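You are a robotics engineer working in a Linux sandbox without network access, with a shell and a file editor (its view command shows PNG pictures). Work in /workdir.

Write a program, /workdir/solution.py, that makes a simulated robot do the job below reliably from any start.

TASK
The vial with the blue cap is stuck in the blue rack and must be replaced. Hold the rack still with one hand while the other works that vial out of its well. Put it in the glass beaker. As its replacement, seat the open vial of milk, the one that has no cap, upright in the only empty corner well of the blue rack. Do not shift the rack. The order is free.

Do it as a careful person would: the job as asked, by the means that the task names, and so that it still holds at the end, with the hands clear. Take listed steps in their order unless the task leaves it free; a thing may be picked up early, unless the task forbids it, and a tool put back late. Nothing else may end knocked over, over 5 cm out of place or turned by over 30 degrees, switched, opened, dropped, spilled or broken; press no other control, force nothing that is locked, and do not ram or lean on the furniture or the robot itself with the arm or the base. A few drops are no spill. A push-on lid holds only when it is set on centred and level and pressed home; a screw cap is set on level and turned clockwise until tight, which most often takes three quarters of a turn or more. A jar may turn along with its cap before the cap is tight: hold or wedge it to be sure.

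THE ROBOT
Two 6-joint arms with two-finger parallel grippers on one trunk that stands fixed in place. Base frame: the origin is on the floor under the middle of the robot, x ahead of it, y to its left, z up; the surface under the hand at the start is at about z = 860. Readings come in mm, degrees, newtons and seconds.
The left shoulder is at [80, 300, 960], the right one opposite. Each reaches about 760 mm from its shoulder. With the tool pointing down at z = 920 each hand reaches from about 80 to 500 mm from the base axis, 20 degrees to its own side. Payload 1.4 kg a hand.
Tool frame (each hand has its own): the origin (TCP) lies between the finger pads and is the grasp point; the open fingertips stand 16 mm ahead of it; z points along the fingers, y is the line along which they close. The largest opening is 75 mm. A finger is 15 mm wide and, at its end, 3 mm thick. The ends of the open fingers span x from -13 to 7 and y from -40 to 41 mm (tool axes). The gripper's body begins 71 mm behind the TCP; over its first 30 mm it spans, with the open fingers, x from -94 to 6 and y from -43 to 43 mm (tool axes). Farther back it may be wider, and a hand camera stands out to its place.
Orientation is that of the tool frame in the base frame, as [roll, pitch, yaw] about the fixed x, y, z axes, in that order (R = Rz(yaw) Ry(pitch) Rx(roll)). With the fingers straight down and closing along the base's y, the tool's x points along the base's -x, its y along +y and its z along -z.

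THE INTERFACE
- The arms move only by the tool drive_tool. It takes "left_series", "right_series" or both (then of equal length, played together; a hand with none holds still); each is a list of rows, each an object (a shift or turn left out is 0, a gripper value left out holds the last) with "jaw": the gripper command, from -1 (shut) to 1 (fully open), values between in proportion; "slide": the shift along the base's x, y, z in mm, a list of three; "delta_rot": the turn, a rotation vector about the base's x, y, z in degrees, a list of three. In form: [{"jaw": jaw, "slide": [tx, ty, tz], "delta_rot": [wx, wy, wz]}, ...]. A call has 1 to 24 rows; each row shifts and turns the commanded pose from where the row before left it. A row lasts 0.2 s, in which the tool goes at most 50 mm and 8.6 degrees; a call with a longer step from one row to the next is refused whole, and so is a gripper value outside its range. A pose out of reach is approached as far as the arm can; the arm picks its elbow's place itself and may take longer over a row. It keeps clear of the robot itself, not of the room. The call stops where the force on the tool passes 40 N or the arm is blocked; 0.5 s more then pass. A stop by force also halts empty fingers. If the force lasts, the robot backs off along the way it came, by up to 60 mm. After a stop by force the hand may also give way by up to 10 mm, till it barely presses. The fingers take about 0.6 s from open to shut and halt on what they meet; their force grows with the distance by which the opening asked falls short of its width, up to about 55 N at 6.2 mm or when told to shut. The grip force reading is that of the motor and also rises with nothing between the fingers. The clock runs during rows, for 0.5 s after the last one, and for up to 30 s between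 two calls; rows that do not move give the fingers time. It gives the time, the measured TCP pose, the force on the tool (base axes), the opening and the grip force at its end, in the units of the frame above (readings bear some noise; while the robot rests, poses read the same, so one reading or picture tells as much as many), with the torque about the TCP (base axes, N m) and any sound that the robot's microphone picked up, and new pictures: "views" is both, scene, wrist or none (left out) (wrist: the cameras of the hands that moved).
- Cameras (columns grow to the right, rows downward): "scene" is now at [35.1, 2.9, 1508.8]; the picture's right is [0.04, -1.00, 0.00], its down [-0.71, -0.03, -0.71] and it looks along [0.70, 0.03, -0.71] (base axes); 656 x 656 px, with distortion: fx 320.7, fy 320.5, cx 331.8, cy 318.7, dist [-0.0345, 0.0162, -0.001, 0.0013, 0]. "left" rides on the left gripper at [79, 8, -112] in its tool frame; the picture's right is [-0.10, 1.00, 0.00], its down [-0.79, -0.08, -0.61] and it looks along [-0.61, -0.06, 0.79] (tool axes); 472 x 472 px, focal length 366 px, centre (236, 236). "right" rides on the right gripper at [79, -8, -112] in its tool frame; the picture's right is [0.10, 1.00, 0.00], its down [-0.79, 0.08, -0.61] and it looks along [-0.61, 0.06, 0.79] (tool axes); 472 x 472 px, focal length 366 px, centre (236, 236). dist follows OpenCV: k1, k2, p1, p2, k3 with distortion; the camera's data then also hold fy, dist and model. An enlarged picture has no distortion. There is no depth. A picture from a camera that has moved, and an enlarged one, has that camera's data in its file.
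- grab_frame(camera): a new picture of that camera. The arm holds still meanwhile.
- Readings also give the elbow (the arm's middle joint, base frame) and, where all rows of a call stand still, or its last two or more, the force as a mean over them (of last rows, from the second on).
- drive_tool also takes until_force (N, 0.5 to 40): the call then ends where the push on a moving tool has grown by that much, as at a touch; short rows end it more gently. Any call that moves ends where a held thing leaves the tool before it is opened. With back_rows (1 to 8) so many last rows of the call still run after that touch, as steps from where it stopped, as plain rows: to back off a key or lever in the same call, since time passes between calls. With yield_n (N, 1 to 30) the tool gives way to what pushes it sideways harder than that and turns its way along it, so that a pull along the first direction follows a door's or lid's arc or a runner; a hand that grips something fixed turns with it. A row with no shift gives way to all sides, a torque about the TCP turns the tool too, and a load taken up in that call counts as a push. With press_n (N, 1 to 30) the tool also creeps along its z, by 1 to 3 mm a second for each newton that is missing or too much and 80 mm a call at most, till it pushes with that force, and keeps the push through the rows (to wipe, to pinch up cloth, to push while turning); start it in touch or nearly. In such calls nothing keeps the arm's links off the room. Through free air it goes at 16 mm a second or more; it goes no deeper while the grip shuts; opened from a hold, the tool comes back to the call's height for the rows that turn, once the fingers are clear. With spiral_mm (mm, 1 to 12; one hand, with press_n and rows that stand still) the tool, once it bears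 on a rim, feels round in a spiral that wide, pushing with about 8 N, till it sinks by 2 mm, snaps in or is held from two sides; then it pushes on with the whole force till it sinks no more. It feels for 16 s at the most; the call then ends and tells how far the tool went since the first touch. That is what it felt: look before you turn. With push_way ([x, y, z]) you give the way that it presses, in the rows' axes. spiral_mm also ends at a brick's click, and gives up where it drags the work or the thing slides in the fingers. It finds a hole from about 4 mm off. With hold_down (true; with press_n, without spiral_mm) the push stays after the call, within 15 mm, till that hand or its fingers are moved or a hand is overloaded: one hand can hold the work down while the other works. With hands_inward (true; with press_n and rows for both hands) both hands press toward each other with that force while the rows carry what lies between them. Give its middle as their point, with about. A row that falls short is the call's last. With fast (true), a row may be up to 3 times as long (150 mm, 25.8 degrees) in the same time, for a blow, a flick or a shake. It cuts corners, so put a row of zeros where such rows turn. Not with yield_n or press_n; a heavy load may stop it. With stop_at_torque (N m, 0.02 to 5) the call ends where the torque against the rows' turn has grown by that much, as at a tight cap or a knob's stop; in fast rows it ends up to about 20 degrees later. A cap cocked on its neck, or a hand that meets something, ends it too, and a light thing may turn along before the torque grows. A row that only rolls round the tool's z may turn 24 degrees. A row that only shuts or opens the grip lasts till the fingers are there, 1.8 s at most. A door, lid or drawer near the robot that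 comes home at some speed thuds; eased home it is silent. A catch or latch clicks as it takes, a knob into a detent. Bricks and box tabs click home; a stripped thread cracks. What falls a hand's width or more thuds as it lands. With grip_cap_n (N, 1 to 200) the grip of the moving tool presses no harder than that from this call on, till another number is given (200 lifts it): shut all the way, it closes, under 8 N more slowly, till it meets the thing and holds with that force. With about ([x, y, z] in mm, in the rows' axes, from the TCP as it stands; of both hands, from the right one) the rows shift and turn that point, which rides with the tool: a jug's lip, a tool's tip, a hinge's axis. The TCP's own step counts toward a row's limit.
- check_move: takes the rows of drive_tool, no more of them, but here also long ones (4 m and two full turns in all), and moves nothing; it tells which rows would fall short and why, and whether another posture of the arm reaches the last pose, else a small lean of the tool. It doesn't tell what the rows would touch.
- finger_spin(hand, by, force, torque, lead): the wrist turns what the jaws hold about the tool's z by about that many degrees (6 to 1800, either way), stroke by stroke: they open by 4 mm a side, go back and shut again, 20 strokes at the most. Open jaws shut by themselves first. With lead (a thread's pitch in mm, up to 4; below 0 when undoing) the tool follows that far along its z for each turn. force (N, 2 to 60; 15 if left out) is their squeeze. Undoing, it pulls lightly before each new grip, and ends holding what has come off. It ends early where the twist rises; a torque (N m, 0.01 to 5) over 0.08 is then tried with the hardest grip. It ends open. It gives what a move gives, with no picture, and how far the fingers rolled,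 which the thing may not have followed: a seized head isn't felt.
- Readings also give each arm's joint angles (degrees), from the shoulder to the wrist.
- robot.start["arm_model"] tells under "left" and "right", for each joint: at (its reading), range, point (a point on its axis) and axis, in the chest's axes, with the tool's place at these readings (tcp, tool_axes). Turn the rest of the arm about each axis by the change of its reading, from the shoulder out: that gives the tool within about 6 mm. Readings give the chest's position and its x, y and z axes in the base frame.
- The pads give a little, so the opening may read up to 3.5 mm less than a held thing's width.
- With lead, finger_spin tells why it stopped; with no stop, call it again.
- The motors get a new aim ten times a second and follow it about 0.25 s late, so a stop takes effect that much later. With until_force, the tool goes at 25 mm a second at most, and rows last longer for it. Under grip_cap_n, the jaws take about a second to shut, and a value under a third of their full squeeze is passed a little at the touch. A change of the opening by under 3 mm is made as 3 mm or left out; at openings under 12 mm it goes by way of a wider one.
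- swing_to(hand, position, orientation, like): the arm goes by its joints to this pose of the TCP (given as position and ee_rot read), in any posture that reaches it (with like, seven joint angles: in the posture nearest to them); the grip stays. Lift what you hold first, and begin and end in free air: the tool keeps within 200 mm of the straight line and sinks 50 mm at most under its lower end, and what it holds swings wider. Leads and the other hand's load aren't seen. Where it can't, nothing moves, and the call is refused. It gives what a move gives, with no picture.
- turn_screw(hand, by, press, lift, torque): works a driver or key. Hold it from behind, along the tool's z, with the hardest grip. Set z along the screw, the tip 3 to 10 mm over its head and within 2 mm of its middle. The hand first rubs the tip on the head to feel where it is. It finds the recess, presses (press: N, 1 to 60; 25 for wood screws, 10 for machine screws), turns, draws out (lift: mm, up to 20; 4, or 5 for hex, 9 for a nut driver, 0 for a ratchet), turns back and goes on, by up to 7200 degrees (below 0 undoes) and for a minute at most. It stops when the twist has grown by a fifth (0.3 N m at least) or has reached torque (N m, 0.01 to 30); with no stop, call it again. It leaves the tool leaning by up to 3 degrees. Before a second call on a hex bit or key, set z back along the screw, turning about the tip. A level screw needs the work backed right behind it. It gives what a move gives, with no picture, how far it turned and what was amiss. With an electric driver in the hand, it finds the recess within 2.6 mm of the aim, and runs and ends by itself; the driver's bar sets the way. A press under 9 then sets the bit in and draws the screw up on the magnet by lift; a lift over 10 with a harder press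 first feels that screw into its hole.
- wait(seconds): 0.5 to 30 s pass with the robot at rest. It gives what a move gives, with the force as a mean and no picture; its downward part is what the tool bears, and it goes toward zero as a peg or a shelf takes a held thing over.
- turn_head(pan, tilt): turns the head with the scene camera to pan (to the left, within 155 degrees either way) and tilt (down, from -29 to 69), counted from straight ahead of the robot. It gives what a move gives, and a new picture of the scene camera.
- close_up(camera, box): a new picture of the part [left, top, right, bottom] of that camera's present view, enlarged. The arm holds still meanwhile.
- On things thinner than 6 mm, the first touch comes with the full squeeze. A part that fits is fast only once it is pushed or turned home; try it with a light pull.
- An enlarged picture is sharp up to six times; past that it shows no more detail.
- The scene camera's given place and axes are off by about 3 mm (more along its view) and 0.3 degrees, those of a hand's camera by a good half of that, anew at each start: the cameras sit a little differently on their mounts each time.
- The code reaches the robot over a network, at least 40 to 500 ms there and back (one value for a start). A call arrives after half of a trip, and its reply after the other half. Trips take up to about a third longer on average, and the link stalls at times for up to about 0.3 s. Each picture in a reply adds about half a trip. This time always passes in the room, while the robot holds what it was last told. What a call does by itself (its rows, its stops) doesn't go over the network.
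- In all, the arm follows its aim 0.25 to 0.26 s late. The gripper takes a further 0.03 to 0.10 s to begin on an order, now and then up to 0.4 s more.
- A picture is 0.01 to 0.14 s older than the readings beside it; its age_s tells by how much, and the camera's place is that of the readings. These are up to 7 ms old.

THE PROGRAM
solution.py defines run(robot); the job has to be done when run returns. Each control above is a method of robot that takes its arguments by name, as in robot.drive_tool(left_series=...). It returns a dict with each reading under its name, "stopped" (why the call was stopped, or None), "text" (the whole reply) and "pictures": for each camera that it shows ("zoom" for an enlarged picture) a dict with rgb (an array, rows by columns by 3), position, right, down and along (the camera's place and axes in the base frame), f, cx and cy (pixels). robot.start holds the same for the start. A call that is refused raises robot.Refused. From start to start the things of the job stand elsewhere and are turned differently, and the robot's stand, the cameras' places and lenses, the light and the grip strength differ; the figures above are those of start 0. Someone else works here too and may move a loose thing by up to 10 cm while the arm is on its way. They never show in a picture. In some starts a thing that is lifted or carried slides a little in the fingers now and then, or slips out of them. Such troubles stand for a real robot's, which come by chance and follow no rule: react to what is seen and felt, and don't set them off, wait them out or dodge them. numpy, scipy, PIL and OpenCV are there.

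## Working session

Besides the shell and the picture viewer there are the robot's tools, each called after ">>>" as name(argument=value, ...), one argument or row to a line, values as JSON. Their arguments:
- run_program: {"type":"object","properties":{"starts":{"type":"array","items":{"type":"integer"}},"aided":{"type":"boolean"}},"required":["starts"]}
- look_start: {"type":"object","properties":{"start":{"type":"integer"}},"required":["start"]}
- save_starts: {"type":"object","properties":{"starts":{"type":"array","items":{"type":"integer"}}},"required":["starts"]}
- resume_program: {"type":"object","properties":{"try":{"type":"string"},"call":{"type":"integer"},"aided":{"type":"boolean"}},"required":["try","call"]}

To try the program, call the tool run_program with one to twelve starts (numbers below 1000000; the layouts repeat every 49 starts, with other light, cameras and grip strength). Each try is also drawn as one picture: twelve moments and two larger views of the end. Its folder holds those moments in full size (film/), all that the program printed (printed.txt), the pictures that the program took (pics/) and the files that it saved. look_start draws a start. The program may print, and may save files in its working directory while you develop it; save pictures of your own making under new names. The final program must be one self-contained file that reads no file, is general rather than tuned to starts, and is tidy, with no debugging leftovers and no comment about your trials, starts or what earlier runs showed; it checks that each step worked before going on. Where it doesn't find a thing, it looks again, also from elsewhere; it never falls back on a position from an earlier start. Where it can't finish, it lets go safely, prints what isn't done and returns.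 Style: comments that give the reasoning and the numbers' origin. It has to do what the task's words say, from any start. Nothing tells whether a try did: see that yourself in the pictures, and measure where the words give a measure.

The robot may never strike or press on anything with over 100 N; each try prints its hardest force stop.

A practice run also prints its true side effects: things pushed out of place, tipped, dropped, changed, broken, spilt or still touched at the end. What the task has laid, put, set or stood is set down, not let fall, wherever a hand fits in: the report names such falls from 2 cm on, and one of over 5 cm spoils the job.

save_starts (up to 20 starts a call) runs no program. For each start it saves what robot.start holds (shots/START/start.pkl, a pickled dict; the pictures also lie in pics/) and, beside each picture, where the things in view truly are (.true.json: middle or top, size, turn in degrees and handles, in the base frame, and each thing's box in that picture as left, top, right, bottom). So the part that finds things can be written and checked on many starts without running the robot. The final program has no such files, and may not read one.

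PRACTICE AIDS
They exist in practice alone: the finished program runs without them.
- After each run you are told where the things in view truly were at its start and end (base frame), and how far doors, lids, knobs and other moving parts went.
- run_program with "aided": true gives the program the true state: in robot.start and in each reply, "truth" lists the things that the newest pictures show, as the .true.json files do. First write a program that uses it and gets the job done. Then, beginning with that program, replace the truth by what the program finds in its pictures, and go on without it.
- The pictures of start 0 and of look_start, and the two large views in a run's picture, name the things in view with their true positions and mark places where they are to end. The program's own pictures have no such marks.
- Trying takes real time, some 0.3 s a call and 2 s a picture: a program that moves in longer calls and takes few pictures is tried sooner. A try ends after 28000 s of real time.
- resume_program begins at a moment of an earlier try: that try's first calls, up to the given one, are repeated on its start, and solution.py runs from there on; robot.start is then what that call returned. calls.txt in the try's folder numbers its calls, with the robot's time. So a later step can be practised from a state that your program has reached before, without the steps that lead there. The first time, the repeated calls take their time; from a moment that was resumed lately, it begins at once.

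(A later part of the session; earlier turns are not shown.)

>>> run_program(
  starts=[133,135,137,139,140,143,144,145,146],
  aided=true,
)

```text
start 133: the program ran to its end; ended at 227 s after 133 calls; force stops 0; side effects: none; picture: runs/036_start133/film.png
truly, at the start (base frame, mm): sample rack middle [497.0, 215.0, 903.0], turned -67.0 degrees; lab beaker middle [519.0, -273.0, 907.0], turned -29.0 degrees; spare vial middle [474.0, -71.0, 898.0], turned 0.0 degrees; vial cap middle [371.0, 337.0, 958.0], turned 23.0 degrees; sample vial middle [371.0, 337.0, 923.0], turned 23.0 degrees; vial cap middle [499.0, 390.0, 958.0], turned 23.0 degrees; sample vial middle [499.0, 390.0, 923.0], turned 23.0 degrees; vial cap middle [516.0, 348.0, 958.0], turned 23.0 degrees; sample vial middle [516.0, 348.0, 923.0], turned 23.0 degrees; vial cap middle [534.0, 305.0, 958.0], turned 23.0 degrees; sample vial middle [534.0, 305.0, 923.0], turned 23.0 degrees; right bench drawer middle [502.0, -63.0, 718.0], slid to 0.0 (shut 0.0, open 360.0); vial cap middle [442.0, 167.0, 958.0], turned 23.0 degrees; vial cap middle [552.0, 263.0, 958.0], turned 23.0 degrees; mixer switch middle [648.0, -140.0, 896.0], turned to 0.0 degrees (shut 0.0, open 60.0); sample vial middle [552.0, 263.0, 923.0], turned 23.0 degrees
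truly, at the end (base frame, mm): sample rack middle [497.0, 215.0, 903.0], turned -67.0 degrees; lab beaker middle [519.0, -273.0, 907.0], turned -29.0 degrees; spare vial middle [495.0, 38.0, 923.0], turned 10.0 degrees; vial cap middle [371.0, 337.0, 958.0], turned 23.0 degrees; sample vial middle [371.0, 337.0, 923.0], turned 23.0 degrees; vial cap middle [499.0, 390.0, 958.0], turned 23.0 degrees; sample vial middle [499.0, 390.0, 923.0], turned 23.0 degrees; vial cap middle [516.0, 348.0, 958.0], turned 23.0 degrees; sample vial middle [516.0, 348.0, 923.0], turned 23.0 degrees; vial cap middle [534.0, 305.0, 958.0], turned 23.0 degrees; sample vial middle [534.0, 305.0, 923.0], turned 23.0 degrees; vial cap middle [519.0, -272.0, 937.0], turned -15.0 degrees; vial cap middle [552.0, 263.0, 958.0], turned 23.0 degrees; right bay front latch middle [642.0, 525.0, 984.0], turned to 90.0 degrees (shut 0.0, open 90.0); sample vial middle [552.0, 263.0, 923.0], turned 23.0 degrees; vial cap middle [570.0, 220.0, 958.0], turned 23.0 degrees
truly, parts that move: right bench drawer slides from 0 (shut) to 360 (open) mm: 0 at the start, 0 to 0 on the way, 0 at the end; mixer switch turns from 0 (shut) to 60 (open) degrees: 0 at the start, 0 to 0 on the way, 0 at the end; right bay front latch turns from 0 (shut) to 90 (open) degrees: 90 at the start, 90 to 90 on the way, 90 at the end; mixer cup slides from 0 (shut) to 4 (open) mm: -0 at the start, -0 to -0 on the way, -0 at the end
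10> plan_routes R t48 a5 b80 s-10/+0 f16 c49
10> plan_hold c28 [-138.   46.] t48.0
10> plan_hold c22 [138.   0.] t12.0
82> plan_routes R t48 a5 b68 s+0/+0 f16 c14
Done: both vials are seen in their places.

start 135: the program ran to its end; ended at 215 s after 129 calls; force stops 0; side effects: none; picture: runs/036_start135/film.png
truly, at the start (base frame, mm): sample rack middle [556.0, 148.0, 903.0], turned -98.0 degrees; lab beaker middle [526.0, -297.0, 907.0], turned 47.0 degrees; spare vial middle [594.0, -159.0, 898.0], turned -171.0 degrees; sample vial middle [511.0, 317.0, 923.0], turned -8.0 degrees; vial cap middle [511.0, 317.0, 958.0], turned -8.0 degrees; vial cap middle [484.0, 135.0, 958.0], turned -8.0 degrees; sample vial middle [641.0, 252.0, 923.0], turned -8.0 degrees; sample vial middle [634.0, 206.0, 923.0], turned -8.0 degrees; sample vial middle [648.0, 297.0, 923.0], turned -8.0 degrees; vial cap middle [641.0, 252.0, 958.0], turned -8.0 degrees; vial cap middle [634.0, 206.0, 958.0], turned -8.0 degrees; vial cap middle [648.0, 297.0, 958.0], turned -8.0 degrees; right bench drawer middle [552.0, -113.0, 718.0], slid to 0.0 (shut 0.0, open 360.0); sample vial middle [628.0, 161.0, 923.0], turned -8.0 degrees; vial cap middle [628.0, 161.0, 958.0], turned -8.0 degrees; sample vial middle [621.0, 115.0, 923.0], turned -8.0 degrees
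truly, at the end (base frame, mm): sample rack middle [556.0, 148.0, 903.0], turned -98.0 degrees; lab beaker middle [526.0, -297.0, 907.0], turned 47.0 degrees; spare vial middle [463.0, -2.0, 923.0], turned -150.0 degrees; vial cap middle [511.0, 317.0, 958.0], turned -8.0 degrees; sample vial middle [511.0, 317.0, 923.0], turned -8.0 degrees; vial cap middle [523.0, -295.0, 937.0], turned -65.0 degrees; right bay front latch middle [692.0, 475.0, 984.0], turned to 90.0 degrees (shut 0.0, open 90.0); vial cap middle [648.0, 297.0, 958.0], turned -8.0 degrees; sample vial middle [648.0, 297.0, 923.0], turned -8.0 degrees; vial cap middle [641.0, 252.0, 958.0], turned -8.0 degrees; sample vial middle [641.0, 252.0, 923.0], turned -8.0 degrees
truly, parts that move: right bench drawer slides from 0 (shut) to 360 (open) mm: 0 at the start, 0 to 0 on the way, 0 at the end; mixer switch turns from 0 (shut) to 60 (open) degrees: 0 at the start, 0 to 0 on the way, 0 at the end; right bay front latch turns from 0 (shut) to 90 (open) degrees: 90 at the start, 90 to 90 on the way, 90 at the end; count button slides from 0 (shut) to 3 (open) mm: -0 at the start, -0 to -0 on the way, -0 at the end; mixer cup slides from 0 (shut) to 4 (open) mm: -0 at the start, -0 to -0 on the way, -0 at the end
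10> plan_routes R t48 a5 b80 s+10/+0 f16 c49
10> plan_hold c26 [-138.    0.] t46.0
10> plan_hold c25 [138.  -0.] t36.0
81> plan_routes R t48 a5 b68 s+0/+0 f16 c14
Done: both vials are seen in their places.

start 137: the program ran to its end; ended at 329 s after 173 calls; force stops 0; side effects: none; picture: runs/036_start137/film.png
truly, at the start (base frame, mm): sample rack middle [627.0, 237.0, 903.0], turned -79.0 degrees; lab beaker middle [641.0, -62.0, 907.0], turned 165.0 degrees; spare vial middle [499.0, -239.0, 898.0], turned 62.0 degrees; tray 5 rack front left well top [591.0, 66.0, 885.0], turned -79.0 degrees; vial cap middle [564.0, 201.0, 958.0], turned 11.0 degrees; sample vial middle [681.0, 318.0, 923.0], turned 11.0 degrees; vial cap middle [672.0, 363.0, 958.0], turned 11.0 degrees; vial cap middle [681.0, 318.0, 958.0], turned 11.0 degrees; sample vial middle [690.0, 273.0, 923.0], turned 11.0 degrees; vial cap middle [690.0, 273.0, 958.0], turned 11.0 degrees; sample vial middle [699.0, 228.0, 923.0], turned 11.0 degrees; vial cap middle [699.0, 228.0, 958.0], turned 11.0 degrees; sample vial middle [708.0, 183.0, 923.0], turned 11.0 degrees; vial cap middle [708.0, 183.0, 958.0], turned 11.0 degrees; sample vial middle [717.0, 138.0, 923.0], turned 11.0 degrees; vial cap middle [717.0, 138.0, 958.0], turned 11.0 degrees
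truly, at the end (base frame, mm): sample rack middle [627.0, 237.0, 903.0], turned -79.0 degrees; spare vial middle [639.0, -61.0, 902.0], turned -27.0 degrees; lab beaker middle [641.0, -62.0, 907.0], turned 165.0 degrees; spare vial middle [590.0, 67.0, 923.0], turned 88.0 degrees; tray 5 rack front left well top [591.0, 66.0, 885.0], turned -79.0 degrees; vial cap middle [528.0, 381.0, 958.0], turned 11.0 degrees; sample vial middle [528.0, 381.0, 923.0], turned 11.0 degrees; vial cap middle [663.0, 408.0, 958.0], turned 11.0 degrees; sample vial middle [663.0, 408.0, 923.0], turned 11.0 degrees; vial cap middle [672.0, 363.0, 958.0], turned 11.0 degrees; sample vial middle [672.0, 363.0, 923.0], turned 11.0 degrees; vial cap middle [681.0, 318.0, 958.0], turned 11.0 degrees; sample vial middle [681.0, 318.0, 923.0], turned 11.0 degrees
truly, parts that move: right bench drawer slides from 0 (shut) to 360 (open) mm: 0 at the start, 0 to 0 on the way, 0 at the end; mixer switch turns from 0 (shut) to 60 (open) degrees: 0 at the start, 0 to 0 on the way, 0 at the end; mixer cup slides from 0 (shut) to 4 (open) mm: -0 at the start, -0 to -0 on the way, -0 at the end
10> plan_routes L t48 a5 b80 s+0/+0 f0 c8 > R t52 a6 b80 s+0/+0 f16 c46
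10> plan_hold c43 [-138.   46.] t65.0
10> plan_hold c26 [138.  -0.] t42.0
81> plan_routes R t52 a6 b80 s+0/+0 f16 c46
125> plan_routes R t62 a7 b66 s+0/+0 f16 c27
Done: both vials are seen in their places.

start 139: the program ran to its end; ended at 571 s after 335 calls; force stops 2, the hardest at 42 N; side effects: spilled 29 ml or g; something was spilt; picture: runs/036_start139/film.png
truly, at the start (base frame, mm): sample rack middle [651.0, 157.0, 903.0], turned -166.0 degrees; lab beaker middle [677.0, -232.0, 907.0], turned -92.0 degrees; spare vial middle [440.0, -147.0, 898.0], turned -165.0 degrees; vial cap middle [612.0, 218.0, 958.0], turned -76.0 degrees; sample vial middle [512.0, 51.0, 923.0], turned -76.0 degrees; vial cap middle [512.0, 51.0, 958.0], turned -76.0 degrees; mixer switch middle [648.0, -140.0, 896.0], turned to 0.0 degrees (shut 0.0, open 60.0); vial cap middle [556.0, 62.0, 958.0], turned -76.0 degrees; right bench drawer middle [502.0, -63.0, 718.0], slid to 0.0 (shut 0.0, open 360.0); vial cap middle [601.0, 73.0, 958.0], turned -76.0 degrees; vial cap middle [645.0, 84.0, 958.0], turned -76.0 degrees; vortex mixer plug middle [728.0, -368.0, 935.0], turned 180.0 degrees; right bay front latch middle [642.0, 525.0, 984.0], turned to 90.0 degrees (shut 0.0, open 90.0); vortex mixer cord middle [743.0, -277.0, 870.0]; vial cap middle [690.0, 96.0, 958.0], turned -76.0 degrees; vortex mixer middle [728.0, -110.0, 903.0], turned -90.0 degrees
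truly, at the end (base frame, mm): sample rack middle [651.0, 157.0, 903.0], turned -166.0 degrees; lab beaker middle [677.0, -232.0, 907.0], turned -92.0 degrees; spare vial middle [464.0, -190.0, 877.0], turned -150.0 degrees; right bay front latch middle [642.0, 525.0, 984.0], turned to 90.0 degrees (shut 0.0, open 90.0); count button middle [678.0, 345.0, 932.0], slid to -0.0 (shut 0.0, open 3.0); middle bench drawer middle [502.0, 650.0, 718.0], slid to 0.0 (shut 0.0, open 360.0)
truly, parts that move: mixer switch turns from 0 (shut) to 60 (open) degrees: 0 at the start, 0 to 0 on the way, 0 at the end; right bench drawer slides from 0 (shut) to 360 (open) mm: 0 at the start, 0 to 0 on the way, 0 at the end; right bay front latch turns from 0 (shut) to 90 (open) degrees: 90 at the start, 90 to 90 on the way, 90 at the end; mixer cup slides from 0 (shut) to 4 (open) mm: -0 at the start, -0 to -0 on the way, -0 at the end; middle bench drawer slides from 0 (shut) to 360 (open) mm: 0 at the start, 0 to 0 on the way, 0 at the end; count button slides from 0 (shut) to 3 (open) mm: -0 at the start, -0 to -0 on the way, -0 at the end; kitchen scale tare button slides from 0 (shut) to 2 (open) mm: -0 at the start, -0 to -0 on the way, -0 at the end; left bay front latch turns from 0 (shut) to 90 (open) degrees: 90 at the start, 90 to 90 on the way, 90 at the end
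10> plan_routes L t48 a5 b80 s+0/+0 f0 c9 > R t50 a6 b80 s+0/+0 f16 c44
10> plan_hold c32 [-138.    0.] t54.0
83> plan_routes R t50 a6 b80 s+0/+0 f16 c44
125> plan_routes L t50 a6 b68 s+0/+0 f16 c17
!! 136 STOPPED stopped in row 11 (left hand): the held thing left the tool; the commanded pose is now the measured one
Setback: the left hand was stopped: stopped in row 11 (left hand): the held thing left the tool; the commanded pose is now the measured one.
158> plan_routes R t65 a7 b66 s+0/+0 f16 c40
!! 161 STOPPED stopped in row 13 (right hand): the force on the tool passed its limit at 42 N (the readings are from after the stop); the commanded po
Setback: the right hand was stopped: stopped in row 13 (right hand): the force on the tool passed its limit at 42 N (the readings are from after the s
!! 163 STOPPED stopped in row 7 (right hand): the force on the tool passed its limit at 40 N (the readings are from after the stop); the commanded pos
Setback: the right hand was stopped: stopped in row 7 (right hand): the force on the tool passed its limit at 40 N (the readings are from after the st
185> plan_routes NONE
Setback: no hand can bring the vial of milk to its place.
206> plan_routes R t68 a7 b69 s+0/+0 f16 c45
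Setback: the vial of milk is not where it was.
232> plan_routes R t68 a7 b69 s-20/+0 f16 c61
Setback: the vial of milk is not where it was.
258> plan_routes R t71 a7 b72 s+20/+0 f14 c73
Setback: the vial of milk is not where it was.
286> plan_routes R t65 a7 b66 s+0/+0 f16 c89
Setback: the vial of milk is not where it was.
314> plan_routes NONE
Setback: no hand can bring the vial of milk to its place.
Not done: the vial of milk is not in the corner well.

start 140: the program ran to its end; ended at 297 s after 171 calls; force stops 0; side effects: none; picture: runs/036_start140/film.png
truly, at the start (base frame, mm): sample rack middle [542.0, 88.0, 903.0], turned 174.0 degrees; lab beaker middle [589.0, -144.0, 907.0], turned 77.0 degrees; spare vial middle [492.0, -175.0, 898.0], turned -151.0 degrees; vial cap middle [526.0, 159.0, 958.0], turned -95.0 degrees; sample vial middle [375.0, 35.0, 923.0], turned -95.0 degrees; vial cap middle [375.0, 35.0, 958.0], turned -95.0 degrees; vial cap middle [421.0, 30.0, 958.0], turned -95.0 degrees; count button middle [678.0, 345.0, 932.0], slid to -0.0 (shut 0.0, open 3.0); vial cap middle [467.0, 26.0, 958.0], turned -95.0 degrees; right bench drawer middle [502.0, -63.0, 718.0], slid to 0.0 (shut 0.0, open 360.0); vial cap middle [512.0, 22.0, 958.0], turned -95.0 degrees; vial cap middle [558.0, 17.0, 958.0], turned -95.0 degrees; vortex mixer plug middle [728.0, -368.0, 935.0], turned 180.0 degrees; vortex mixer cord middle [743.0, -277.0, 870.0]; sample vial middle [709.0, 141.0, 923.0], turned -95.0 degrees; vial cap middle [709.0, 141.0, 958.0], turned -95.0 degrees
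truly, at the end (base frame, mm): sample rack middle [542.0, 88.0, 903.0], turned 174.0 degrees; spare vial middle [592.0, -141.0, 902.0], turned -142.0 degrees; lab beaker middle [589.0, -144.0, 907.0], turned 77.0 degrees; spare vial middle [388.0, 170.0, 923.0], turned -107.0 degrees; right bay front latch middle [642.0, 525.0, 984.0], turned to 90.0 degrees (shut 0.0, open 90.0); count button middle [678.0, 345.0, 932.0], slid to -0.0 (shut 0.0, open 3.0); middle bench drawer middle [502.0, 650.0, 718.0], slid to 0.0 (shut 0.0, open 360.0)
truly, parts that move: count button slides from 0 (shut) to 3 (open) mm: -0 at the start, -0 to -0 on the way, -0 at the end; right bench drawer slides from 0 (shut) to 360 (open) mm: 0 at the start, 0 to 0 on the way, 0 at the end; mixer cup slides from 0 (shut) to 4 (open) mm: -0 at the start, -0 to -0 on the way, -0 at the end; middle bench drawer slides from 0 (shut) to 360 (open) mm: 0 at the start, 0 to 0 on the way, 0 at the end; right bay front latch turns from 0 (shut) to 90 (open) degrees: 90 at the start, 90 to 90 on the way, 90 at the end
10> plan_routes L t46 a5 b81 s+0/+0 f0 c7 > R t48 a5 b80 s+0/+0 f16 c31
10> plan_hold c32 [138.  -0.] t52.0
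10> plan_hold cinf [ 92. -46.] t20.0
79> plan_routes R t48 a5 b80 s+0/+0 f16 c31
126> plan_routes R t50 a6 b68 s+0/+0 f16 c20
Done: both vials are seen in their places.

start 143: the program ran to its end; ended at 292 s after 176 calls; force stops 0; side effects: none; picture: runs/036_start143/film.png
truly, at the start (base frame, mm): sample rack middle [606.0, 135.0, 903.0], turned -173.0 degrees; lab beaker middle [619.0, -288.0, 907.0], turned 44.0 degrees; spare vial middle [611.0, -105.0, 898.0], turned -12.0 degrees; tray 5 rack front left well top [438.0, 185.0, 885.0], turned -173.0 degrees; vial cap middle [575.0, 201.0, 958.0], turned -83.0 degrees; sample vial middle [454.0, 48.0, 923.0], turned -83.0 degrees; vial cap middle [454.0, 48.0, 958.0], turned -83.0 degrees; vial cap middle [500.0, 53.0, 958.0], turned -83.0 degrees; vial cap middle [545.0, 59.0, 958.0], turned -83.0 degrees; vial cap middle [591.0, 64.0, 958.0], turned -83.0 degrees; right bench drawer middle [552.0, -63.0, 718.0], slid to 0.0 (shut 0.0, open 360.0); count button middle [728.0, 345.0, 932.0], slid to -0.0 (shut 0.0, open 3.0); mixer switch middle [698.0, -140.0, 896.0], turned to 0.0 degrees (shut 0.0, open 60.0); vial cap middle [637.0, 69.0, 958.0], turned -83.0 degrees; vial cap middle [682.0, 74.0, 958.0], turned -83.0 degrees; sample vial middle [758.0, 222.0, 923.0], turned -83.0 degrees
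truly, at the end (base frame, mm): sample rack middle [606.0, 135.0, 903.0], turned -173.0 degrees; spare vial middle [624.0, -284.0, 902.0], turned -146.0 degrees; lab beaker middle [619.0, -287.0, 907.0], turned 45.0 degrees; spare vial middle [436.0, 186.0, 923.0], turned 22.0 degrees; vial cap middle [624.0, -284.0, 937.0], turned -146.0 degrees; right bay front latch middle [692.0, 525.0, 984.0], turned to 90.0 degrees (shut 0.0, open 90.0)
truly, parts that move: right bench drawer slides from 0 (shut) to 360 (open) mm: 0 at the start, 0 to 0 on the way, 0 at the end; count button slides from 0 (shut) to 3 (open) mm: -0 at the start, -0 to -0 on the way, -0 at the end; mixer switch turns from 0 (shut) to 60 (open) degrees: 0 at the start, 0 to 0 on the way, 0 at the end; right bay front latch turns from 0 (shut) to 90 (open) degrees: 90 at the start, 90 to 90 on the way, 90 at the end; mixer cup slides from 0 (shut) to 4 (open) mm: -0 at the start, -0 to -0 on the way, -0 at the end; kitchen scale tare button slides from 0 (shut) to 2 (open) mm: -0 at the start, -0 to -0 on the way, -0 at the end
10> plan_routes L t48 a5 b80 s+0/+0 f0 c8 > R t48 a5 b80 s+0/+0 f16 c33
10> plan_hold c31 [-138.   -0.] t50.0
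82> plan_routes R t48 a5 b80 s+0/+0 f16 c33
125> plan_routes R t59 a6 b67 s+0/+0 f16 c26
Done: both vials are seen in their places.

start 144: the program ran to its end; ended at 353 s after 220 calls; force stops 0; side effects: none; picture: runs/036_start144/film.png
truly, at the start (base frame, mm): sample rack middle [551.0, 182.0, 903.0], turned 89.0 degrees; lab beaker middle [595.0, -249.0, 907.0], turned -129.0 degrees; spare vial middle [630.0, -156.0, 898.0], turned -6.0 degrees; sample vial middle [484.0, 298.0, 923.0], turned 179.0 degrees; sample vial middle [483.0, 252.0, 923.0], turned 179.0 degrees; sample vial middle [485.0, 344.0, 923.0], turned 179.0 degrees; vial cap middle [484.0, 298.0, 958.0], turned 179.0 degrees; vial cap middle [483.0, 252.0, 958.0], turned 179.0 degrees; vial cap middle [485.0, 344.0, 958.0], turned 179.0 degrees; sample vial middle [482.0, 206.0, 923.0], turned 179.0 degrees; vial cap middle [482.0, 206.0, 958.0], turned 179.0 degrees; sample vial middle [482.0, 160.0, 923.0], turned 179.0 degrees; vial cap middle [482.0, 160.0, 958.0], turned 179.0 degrees; sample vial middle [481.0, 114.0, 923.0], turned 179.0 degrees; vial cap middle [481.0, 114.0, 958.0], turned 179.0 degrees; sample vial middle [480.0, 68.0, 923.0], turned 179.0 degrees
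truly, at the end (base frame, mm): sample rack middle [551.0, 182.0, 903.0], turned 89.0 degrees; lab beaker middle [595.0, -249.0, 907.0], turned -129.0 degrees; spare vial middle [622.0, 341.0, 923.0], turned 87.0 degrees; vial cap middle [485.0, 344.0, 958.0], turned 179.0 degrees; sample vial middle [485.0, 344.0, 923.0], turned 179.0 degrees; vial cap middle [484.0, 298.0, 958.0], turned 179.0 degrees; sample vial middle [484.0, 298.0, 923.0], turned 179.0 degrees; vial cap middle [483.0, 252.0, 958.0], turned 179.0 degrees; sample vial middle [483.0, 252.0, 923.0], turned 179.0 degrees; vial cap middle [482.0, 206.0, 958.0], turned 179.0 degrees; sample vial middle [482.0, 206.0, 923.0], turned 179.0 degrees; vial cap middle [482.0, 160.0, 958.0], turned 179.0 degrees; vial cap middle [597.0, -250.0, 937.0], turned 121.0 degrees; right bay front latch middle [692.0, 525.0, 984.0], turned to 90.0 degrees (shut 0.0, open 90.0); sample vial middle [482.0, 160.0, 923.0], turned 179.0 degrees; vial cap middle [481.0, 114.0, 958.0], turned 179.0 degrees
truly, parts that move: right bench drawer slides from 0 (shut) to 360 (open) mm: 0 at the start, 0 to 0 on the way, 0 at the end; mixer switch turns from 0 (shut) to 60 (open) degrees: 0 at the start, 0 to 0 on the way, 0 at the end; right bay front latch turns from 0 (shut) to 90 (open) degrees: 90 at the start, 90 to 90 on the way, 90 at the end; mixer cup slides from 0 (shut) to 4 (open) mm: -0 at the start, -0 to -0 on the way, -0 at the end; count button slides from 0 (shut) to 3 (open) mm: -0 at the start, -0 to -0 on the way, -0 at the end
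10> plan_routes L t46 a5 b81 s+0/+0 f0 c17 > R t44 a5 b81 s+0/+0 f16 c29
10> plan_hold c27 [-138.   -0.] t48.0
78> plan_routes R t44 a5 b81 s+0/+0 f16 c29
127> plan_routes R t56 a6 b63 s-30/+0 f0 c14 > L t46 a5 b69 s+0/+0 f16 c17
173> plan_routes L t46 a5 b69 s+0/+0 f16 c18
Done: both vials are seen in their places.

start 145: the program ran to its end; ended at 476 s after 303 calls; force stops 0; side effects: spilled 30 ml or g; something was spilt; picture: runs/036_start145/film.png
truly, at the start (base frame, mm): sample rack middle [566.0, 112.0, 903.0], turned 176.0 degrees; lab beaker middle [583.0, -284.0, 907.0], turned 144.0 degrees; spare vial middle [620.0, -168.0, 898.0], turned -31.0 degrees; vial cap middle [548.0, 183.0, 958.0], turned -94.0 degrees; sample vial middle [400.0, 56.0, 923.0], turned -94.0 degrees; vial cap middle [400.0, 56.0, 958.0], turned -94.0 degrees; vial cap middle [446.0, 52.0, 958.0], turned -94.0 degrees; vial cap middle [492.0, 48.0, 958.0], turned -94.0 degrees; right bench drawer middle [552.0, -113.0, 718.0], slid to 0.0 (shut 0.0, open 360.0); vial cap middle [538.0, 45.0, 958.0], turned -94.0 degrees; mixer switch middle [698.0, -190.0, 896.0], turned to 0.0 degrees (shut 0.0, open 60.0); vial cap middle [584.0, 41.0, 958.0], turned -94.0 degrees; count button middle [728.0, 295.0, 932.0], slid to -0.0 (shut 0.0, open 3.0); vial cap middle [629.0, 38.0, 958.0], turned -94.0 degrees; right bay front latch middle [692.0, 475.0, 984.0], turned to 90.0 degrees (shut 0.0, open 90.0); sample vial middle [732.0, 168.0, 923.0], turned -94.0 degrees
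truly, at the end (base frame, mm): sample rack middle [566.0, 112.0, 903.0], turned 176.0 degrees; lab beaker middle [583.0, -284.0, 907.0], turned 144.0 degrees; spare vial middle [648.0, -188.0, 877.0], turned 22.0 degrees; vial cap middle [586.0, -282.0, 937.0], turned -147.0 degrees; right bay front latch middle [692.0, 475.0, 984.0], turned to 90.0 degrees (shut 0.0, open 90.0)
truly, parts that move: right bench drawer slides from 0 (shut) to 360 (open) mm: 0 at the start, 0 to 0 on the way, 0 at the end; mixer switch turns from 0 (shut) to 60 (open) degrees: 0 at the start, 0 to 0 on the way, 0 at the end; count button slides from 0 (shut) to 3 (open) mm: -0 at the start, -0 to -0 on the way, -0 at the end; right bay front latch turns from 0 (shut) to 90 (open) degrees: 90 at the start, 90 to 90 on the way, 90 at the end; mixer cup slides from 0 (shut) to 4 (open) mm: -0 at the start, -0 to -0 on the way, -0 at the end; kitchen scale tare button slides from 0 (shut) to 2 (open) mm: -0 at the start, -0 to -0 on the way, -0 at the end
10> plan_routes L t46 a5 b81 s+0/+0 f0 c8 > R t42 a5 b81 s+0/+0 f16 c29
10> plan_hold c32 [138.  -0.] t52.0
84> plan_routes R t42 a5 b81 s+0/+0 f16 c29
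128> plan_routes R t56 a6 b71 s-10/+0 f16 c26
!! 140 STOPPED stopped in row 18 (right hand): the held thing left the tool; the commanded pose is now the measured one
Setback: the right hand was stopped: stopped in row 18 (right hand): the held thing left the tool; the commanded pose is now the measured one.
161> plan_routes R t71 a7 b72 s+0/+0 f14 c52
!! 176 STOPPED stopped in row 6 (right hand): the arm was blocked (hand on something outside); the commanded pose is now the measured one
Setback: the right hand was stopped: stopped in row 6 (right hand): the arm was blocked (hand on something outside); the commanded pose is now the mea
195> plan_routes NONE
Setback: no hand can bring the vial of milk to its place.
213> plan_routes NONE
Setback: no hand can bring the vial of milk to its place.
231> plan_routes NONE
Setback: no hand can bring the vial of milk to its place.
249> plan_routes NONE
Setback: no hand can bring the vial of milk to its place.
267> plan_routes NONE
Setback: no hand can bring the vial of milk to its place.
285> plan_routes NONE
Setback: no hand can bring the vial of milk to its place.
Not done: the vial of milk is not in the corner well.

start 146: the program ran to its end; ended at 358 s after 217 calls; force stops 0; side effects: none; picture: runs/036_start146/film.png
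truly, at the start (base frame, mm): sample rack middle [504.0, 186.0, 903.0], turned 92.0 degrees; lab beaker middle [496.0, -177.0, 907.0], turned -104.0 degrees; spare vial middle [528.0, -328.0, 898.0], turned -24.0 degrees; sample vial middle [433.0, 253.0, 923.0], turned -178.0 degrees; sample vial middle [434.0, 207.0, 923.0], turned -178.0 degrees; vial cap middle [433.0, 253.0, 958.0], turned -178.0 degrees; vial cap middle [434.0, 207.0, 958.0], turned -178.0 degrees; sample vial middle [436.0, 161.0, 923.0], turned -178.0 degrees; vial cap middle [436.0, 161.0, 958.0], turned -178.0 degrees; sample vial middle [437.0, 115.0, 923.0], turned -178.0 degrees; vial cap middle [437.0, 115.0, 958.0], turned -178.0 degrees; sample vial middle [438.0, 69.0, 923.0], turned -178.0 degrees; vial cap middle [438.0, 69.0, 958.0], turned -178.0 degrees; sample vial middle [440.0, 23.0, 923.0], turned -178.0 degrees; vial cap middle [440.0, 23.0, 958.0], turned -178.0 degrees; vial cap middle [572.0, 211.0, 958.0], turned -178.0 degrees
truly, at the end (base frame, mm): sample rack middle [504.0, 186.0, 903.0], turned 92.0 degrees; lab beaker middle [497.0, -178.0, 907.0], turned -104.0 degrees; spare vial middle [568.0, 349.0, 923.0], turned 59.0 degrees; vial cap middle [430.0, 345.0, 958.0], turned -178.0 degrees; sample vial middle [430.0, 345.0, 923.0], turned -178.0 degrees; vial cap middle [432.0, 299.0, 958.0], turned -178.0 degrees; sample vial middle [432.0, 299.0, 923.0], turned -178.0 degrees; vial cap middle [433.0, 253.0, 958.0], turned -178.0 degrees; sample vial middle [433.0, 253.0, 923.0], turned -178.0 degrees; vial cap middle [434.0, 207.0, 958.0], turned -178.0 degrees; sample vial middle [434.0, 207.0, 923.0], turned -178.0 degrees; vial cap middle [436.0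, 161.0, 958.0], turned -178.0 degrees; vial cap middle [500.0, -179.0, 937.0], turned 134.0 degrees; sample vial middle [436.0, 161.0, 923.0], turned -178.0 degrees; right bay front latch middle [692.0, 475.0, 984.0], turned to 90.0 degrees (shut 0.0, open 90.0); vial cap middle [437.0, 115.0, 958.0], turned -178.0 degrees
truly, parts that move: right bench drawer slides from 0 (shut) to 360 (open) mm: 0 at the start, 0 to 0 on the way, 0 at the end; mixer switch turns from 0 (shut) to 60 (open) degrees: 0 at the start, 0 to 0 on the way, 0 at the end; right bay front latch turns from 0 (shut) to 90 (open) degrees: 90 at the start, 90 to 90 on the way, 90 at the end; mixer cup slides from 0 (shut) to 4 (open) mm: -0 at the start, -0 to -0 on the way, -0 at the end; count button slides from 0 (shut) to 3 (open) mm: -0 at the start, -0 to -0 on the way, -0 at the end
10> plan_routes L t44 a5 b81 s+0/+0 f0 c11 > R t32 a4 b82 s+0/+0 f16 c23
10> plan_hold c26 [-138.   -0.] t46.0
82> plan_routes R t32 a4 b82 s+0/+0 f16 c23
125> plan_routes R t36 a4 b66 s+0/+0 f0 c1 > L t44 a5 b69 s+0/+0 f16 c15
171> plan_routes L t44 a5 b69 s+0/+0 f16 c16
182> plan_routes L t41 a0 b70 s+0/+0 f16 c9
Done: both vials are seen in their places.
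```

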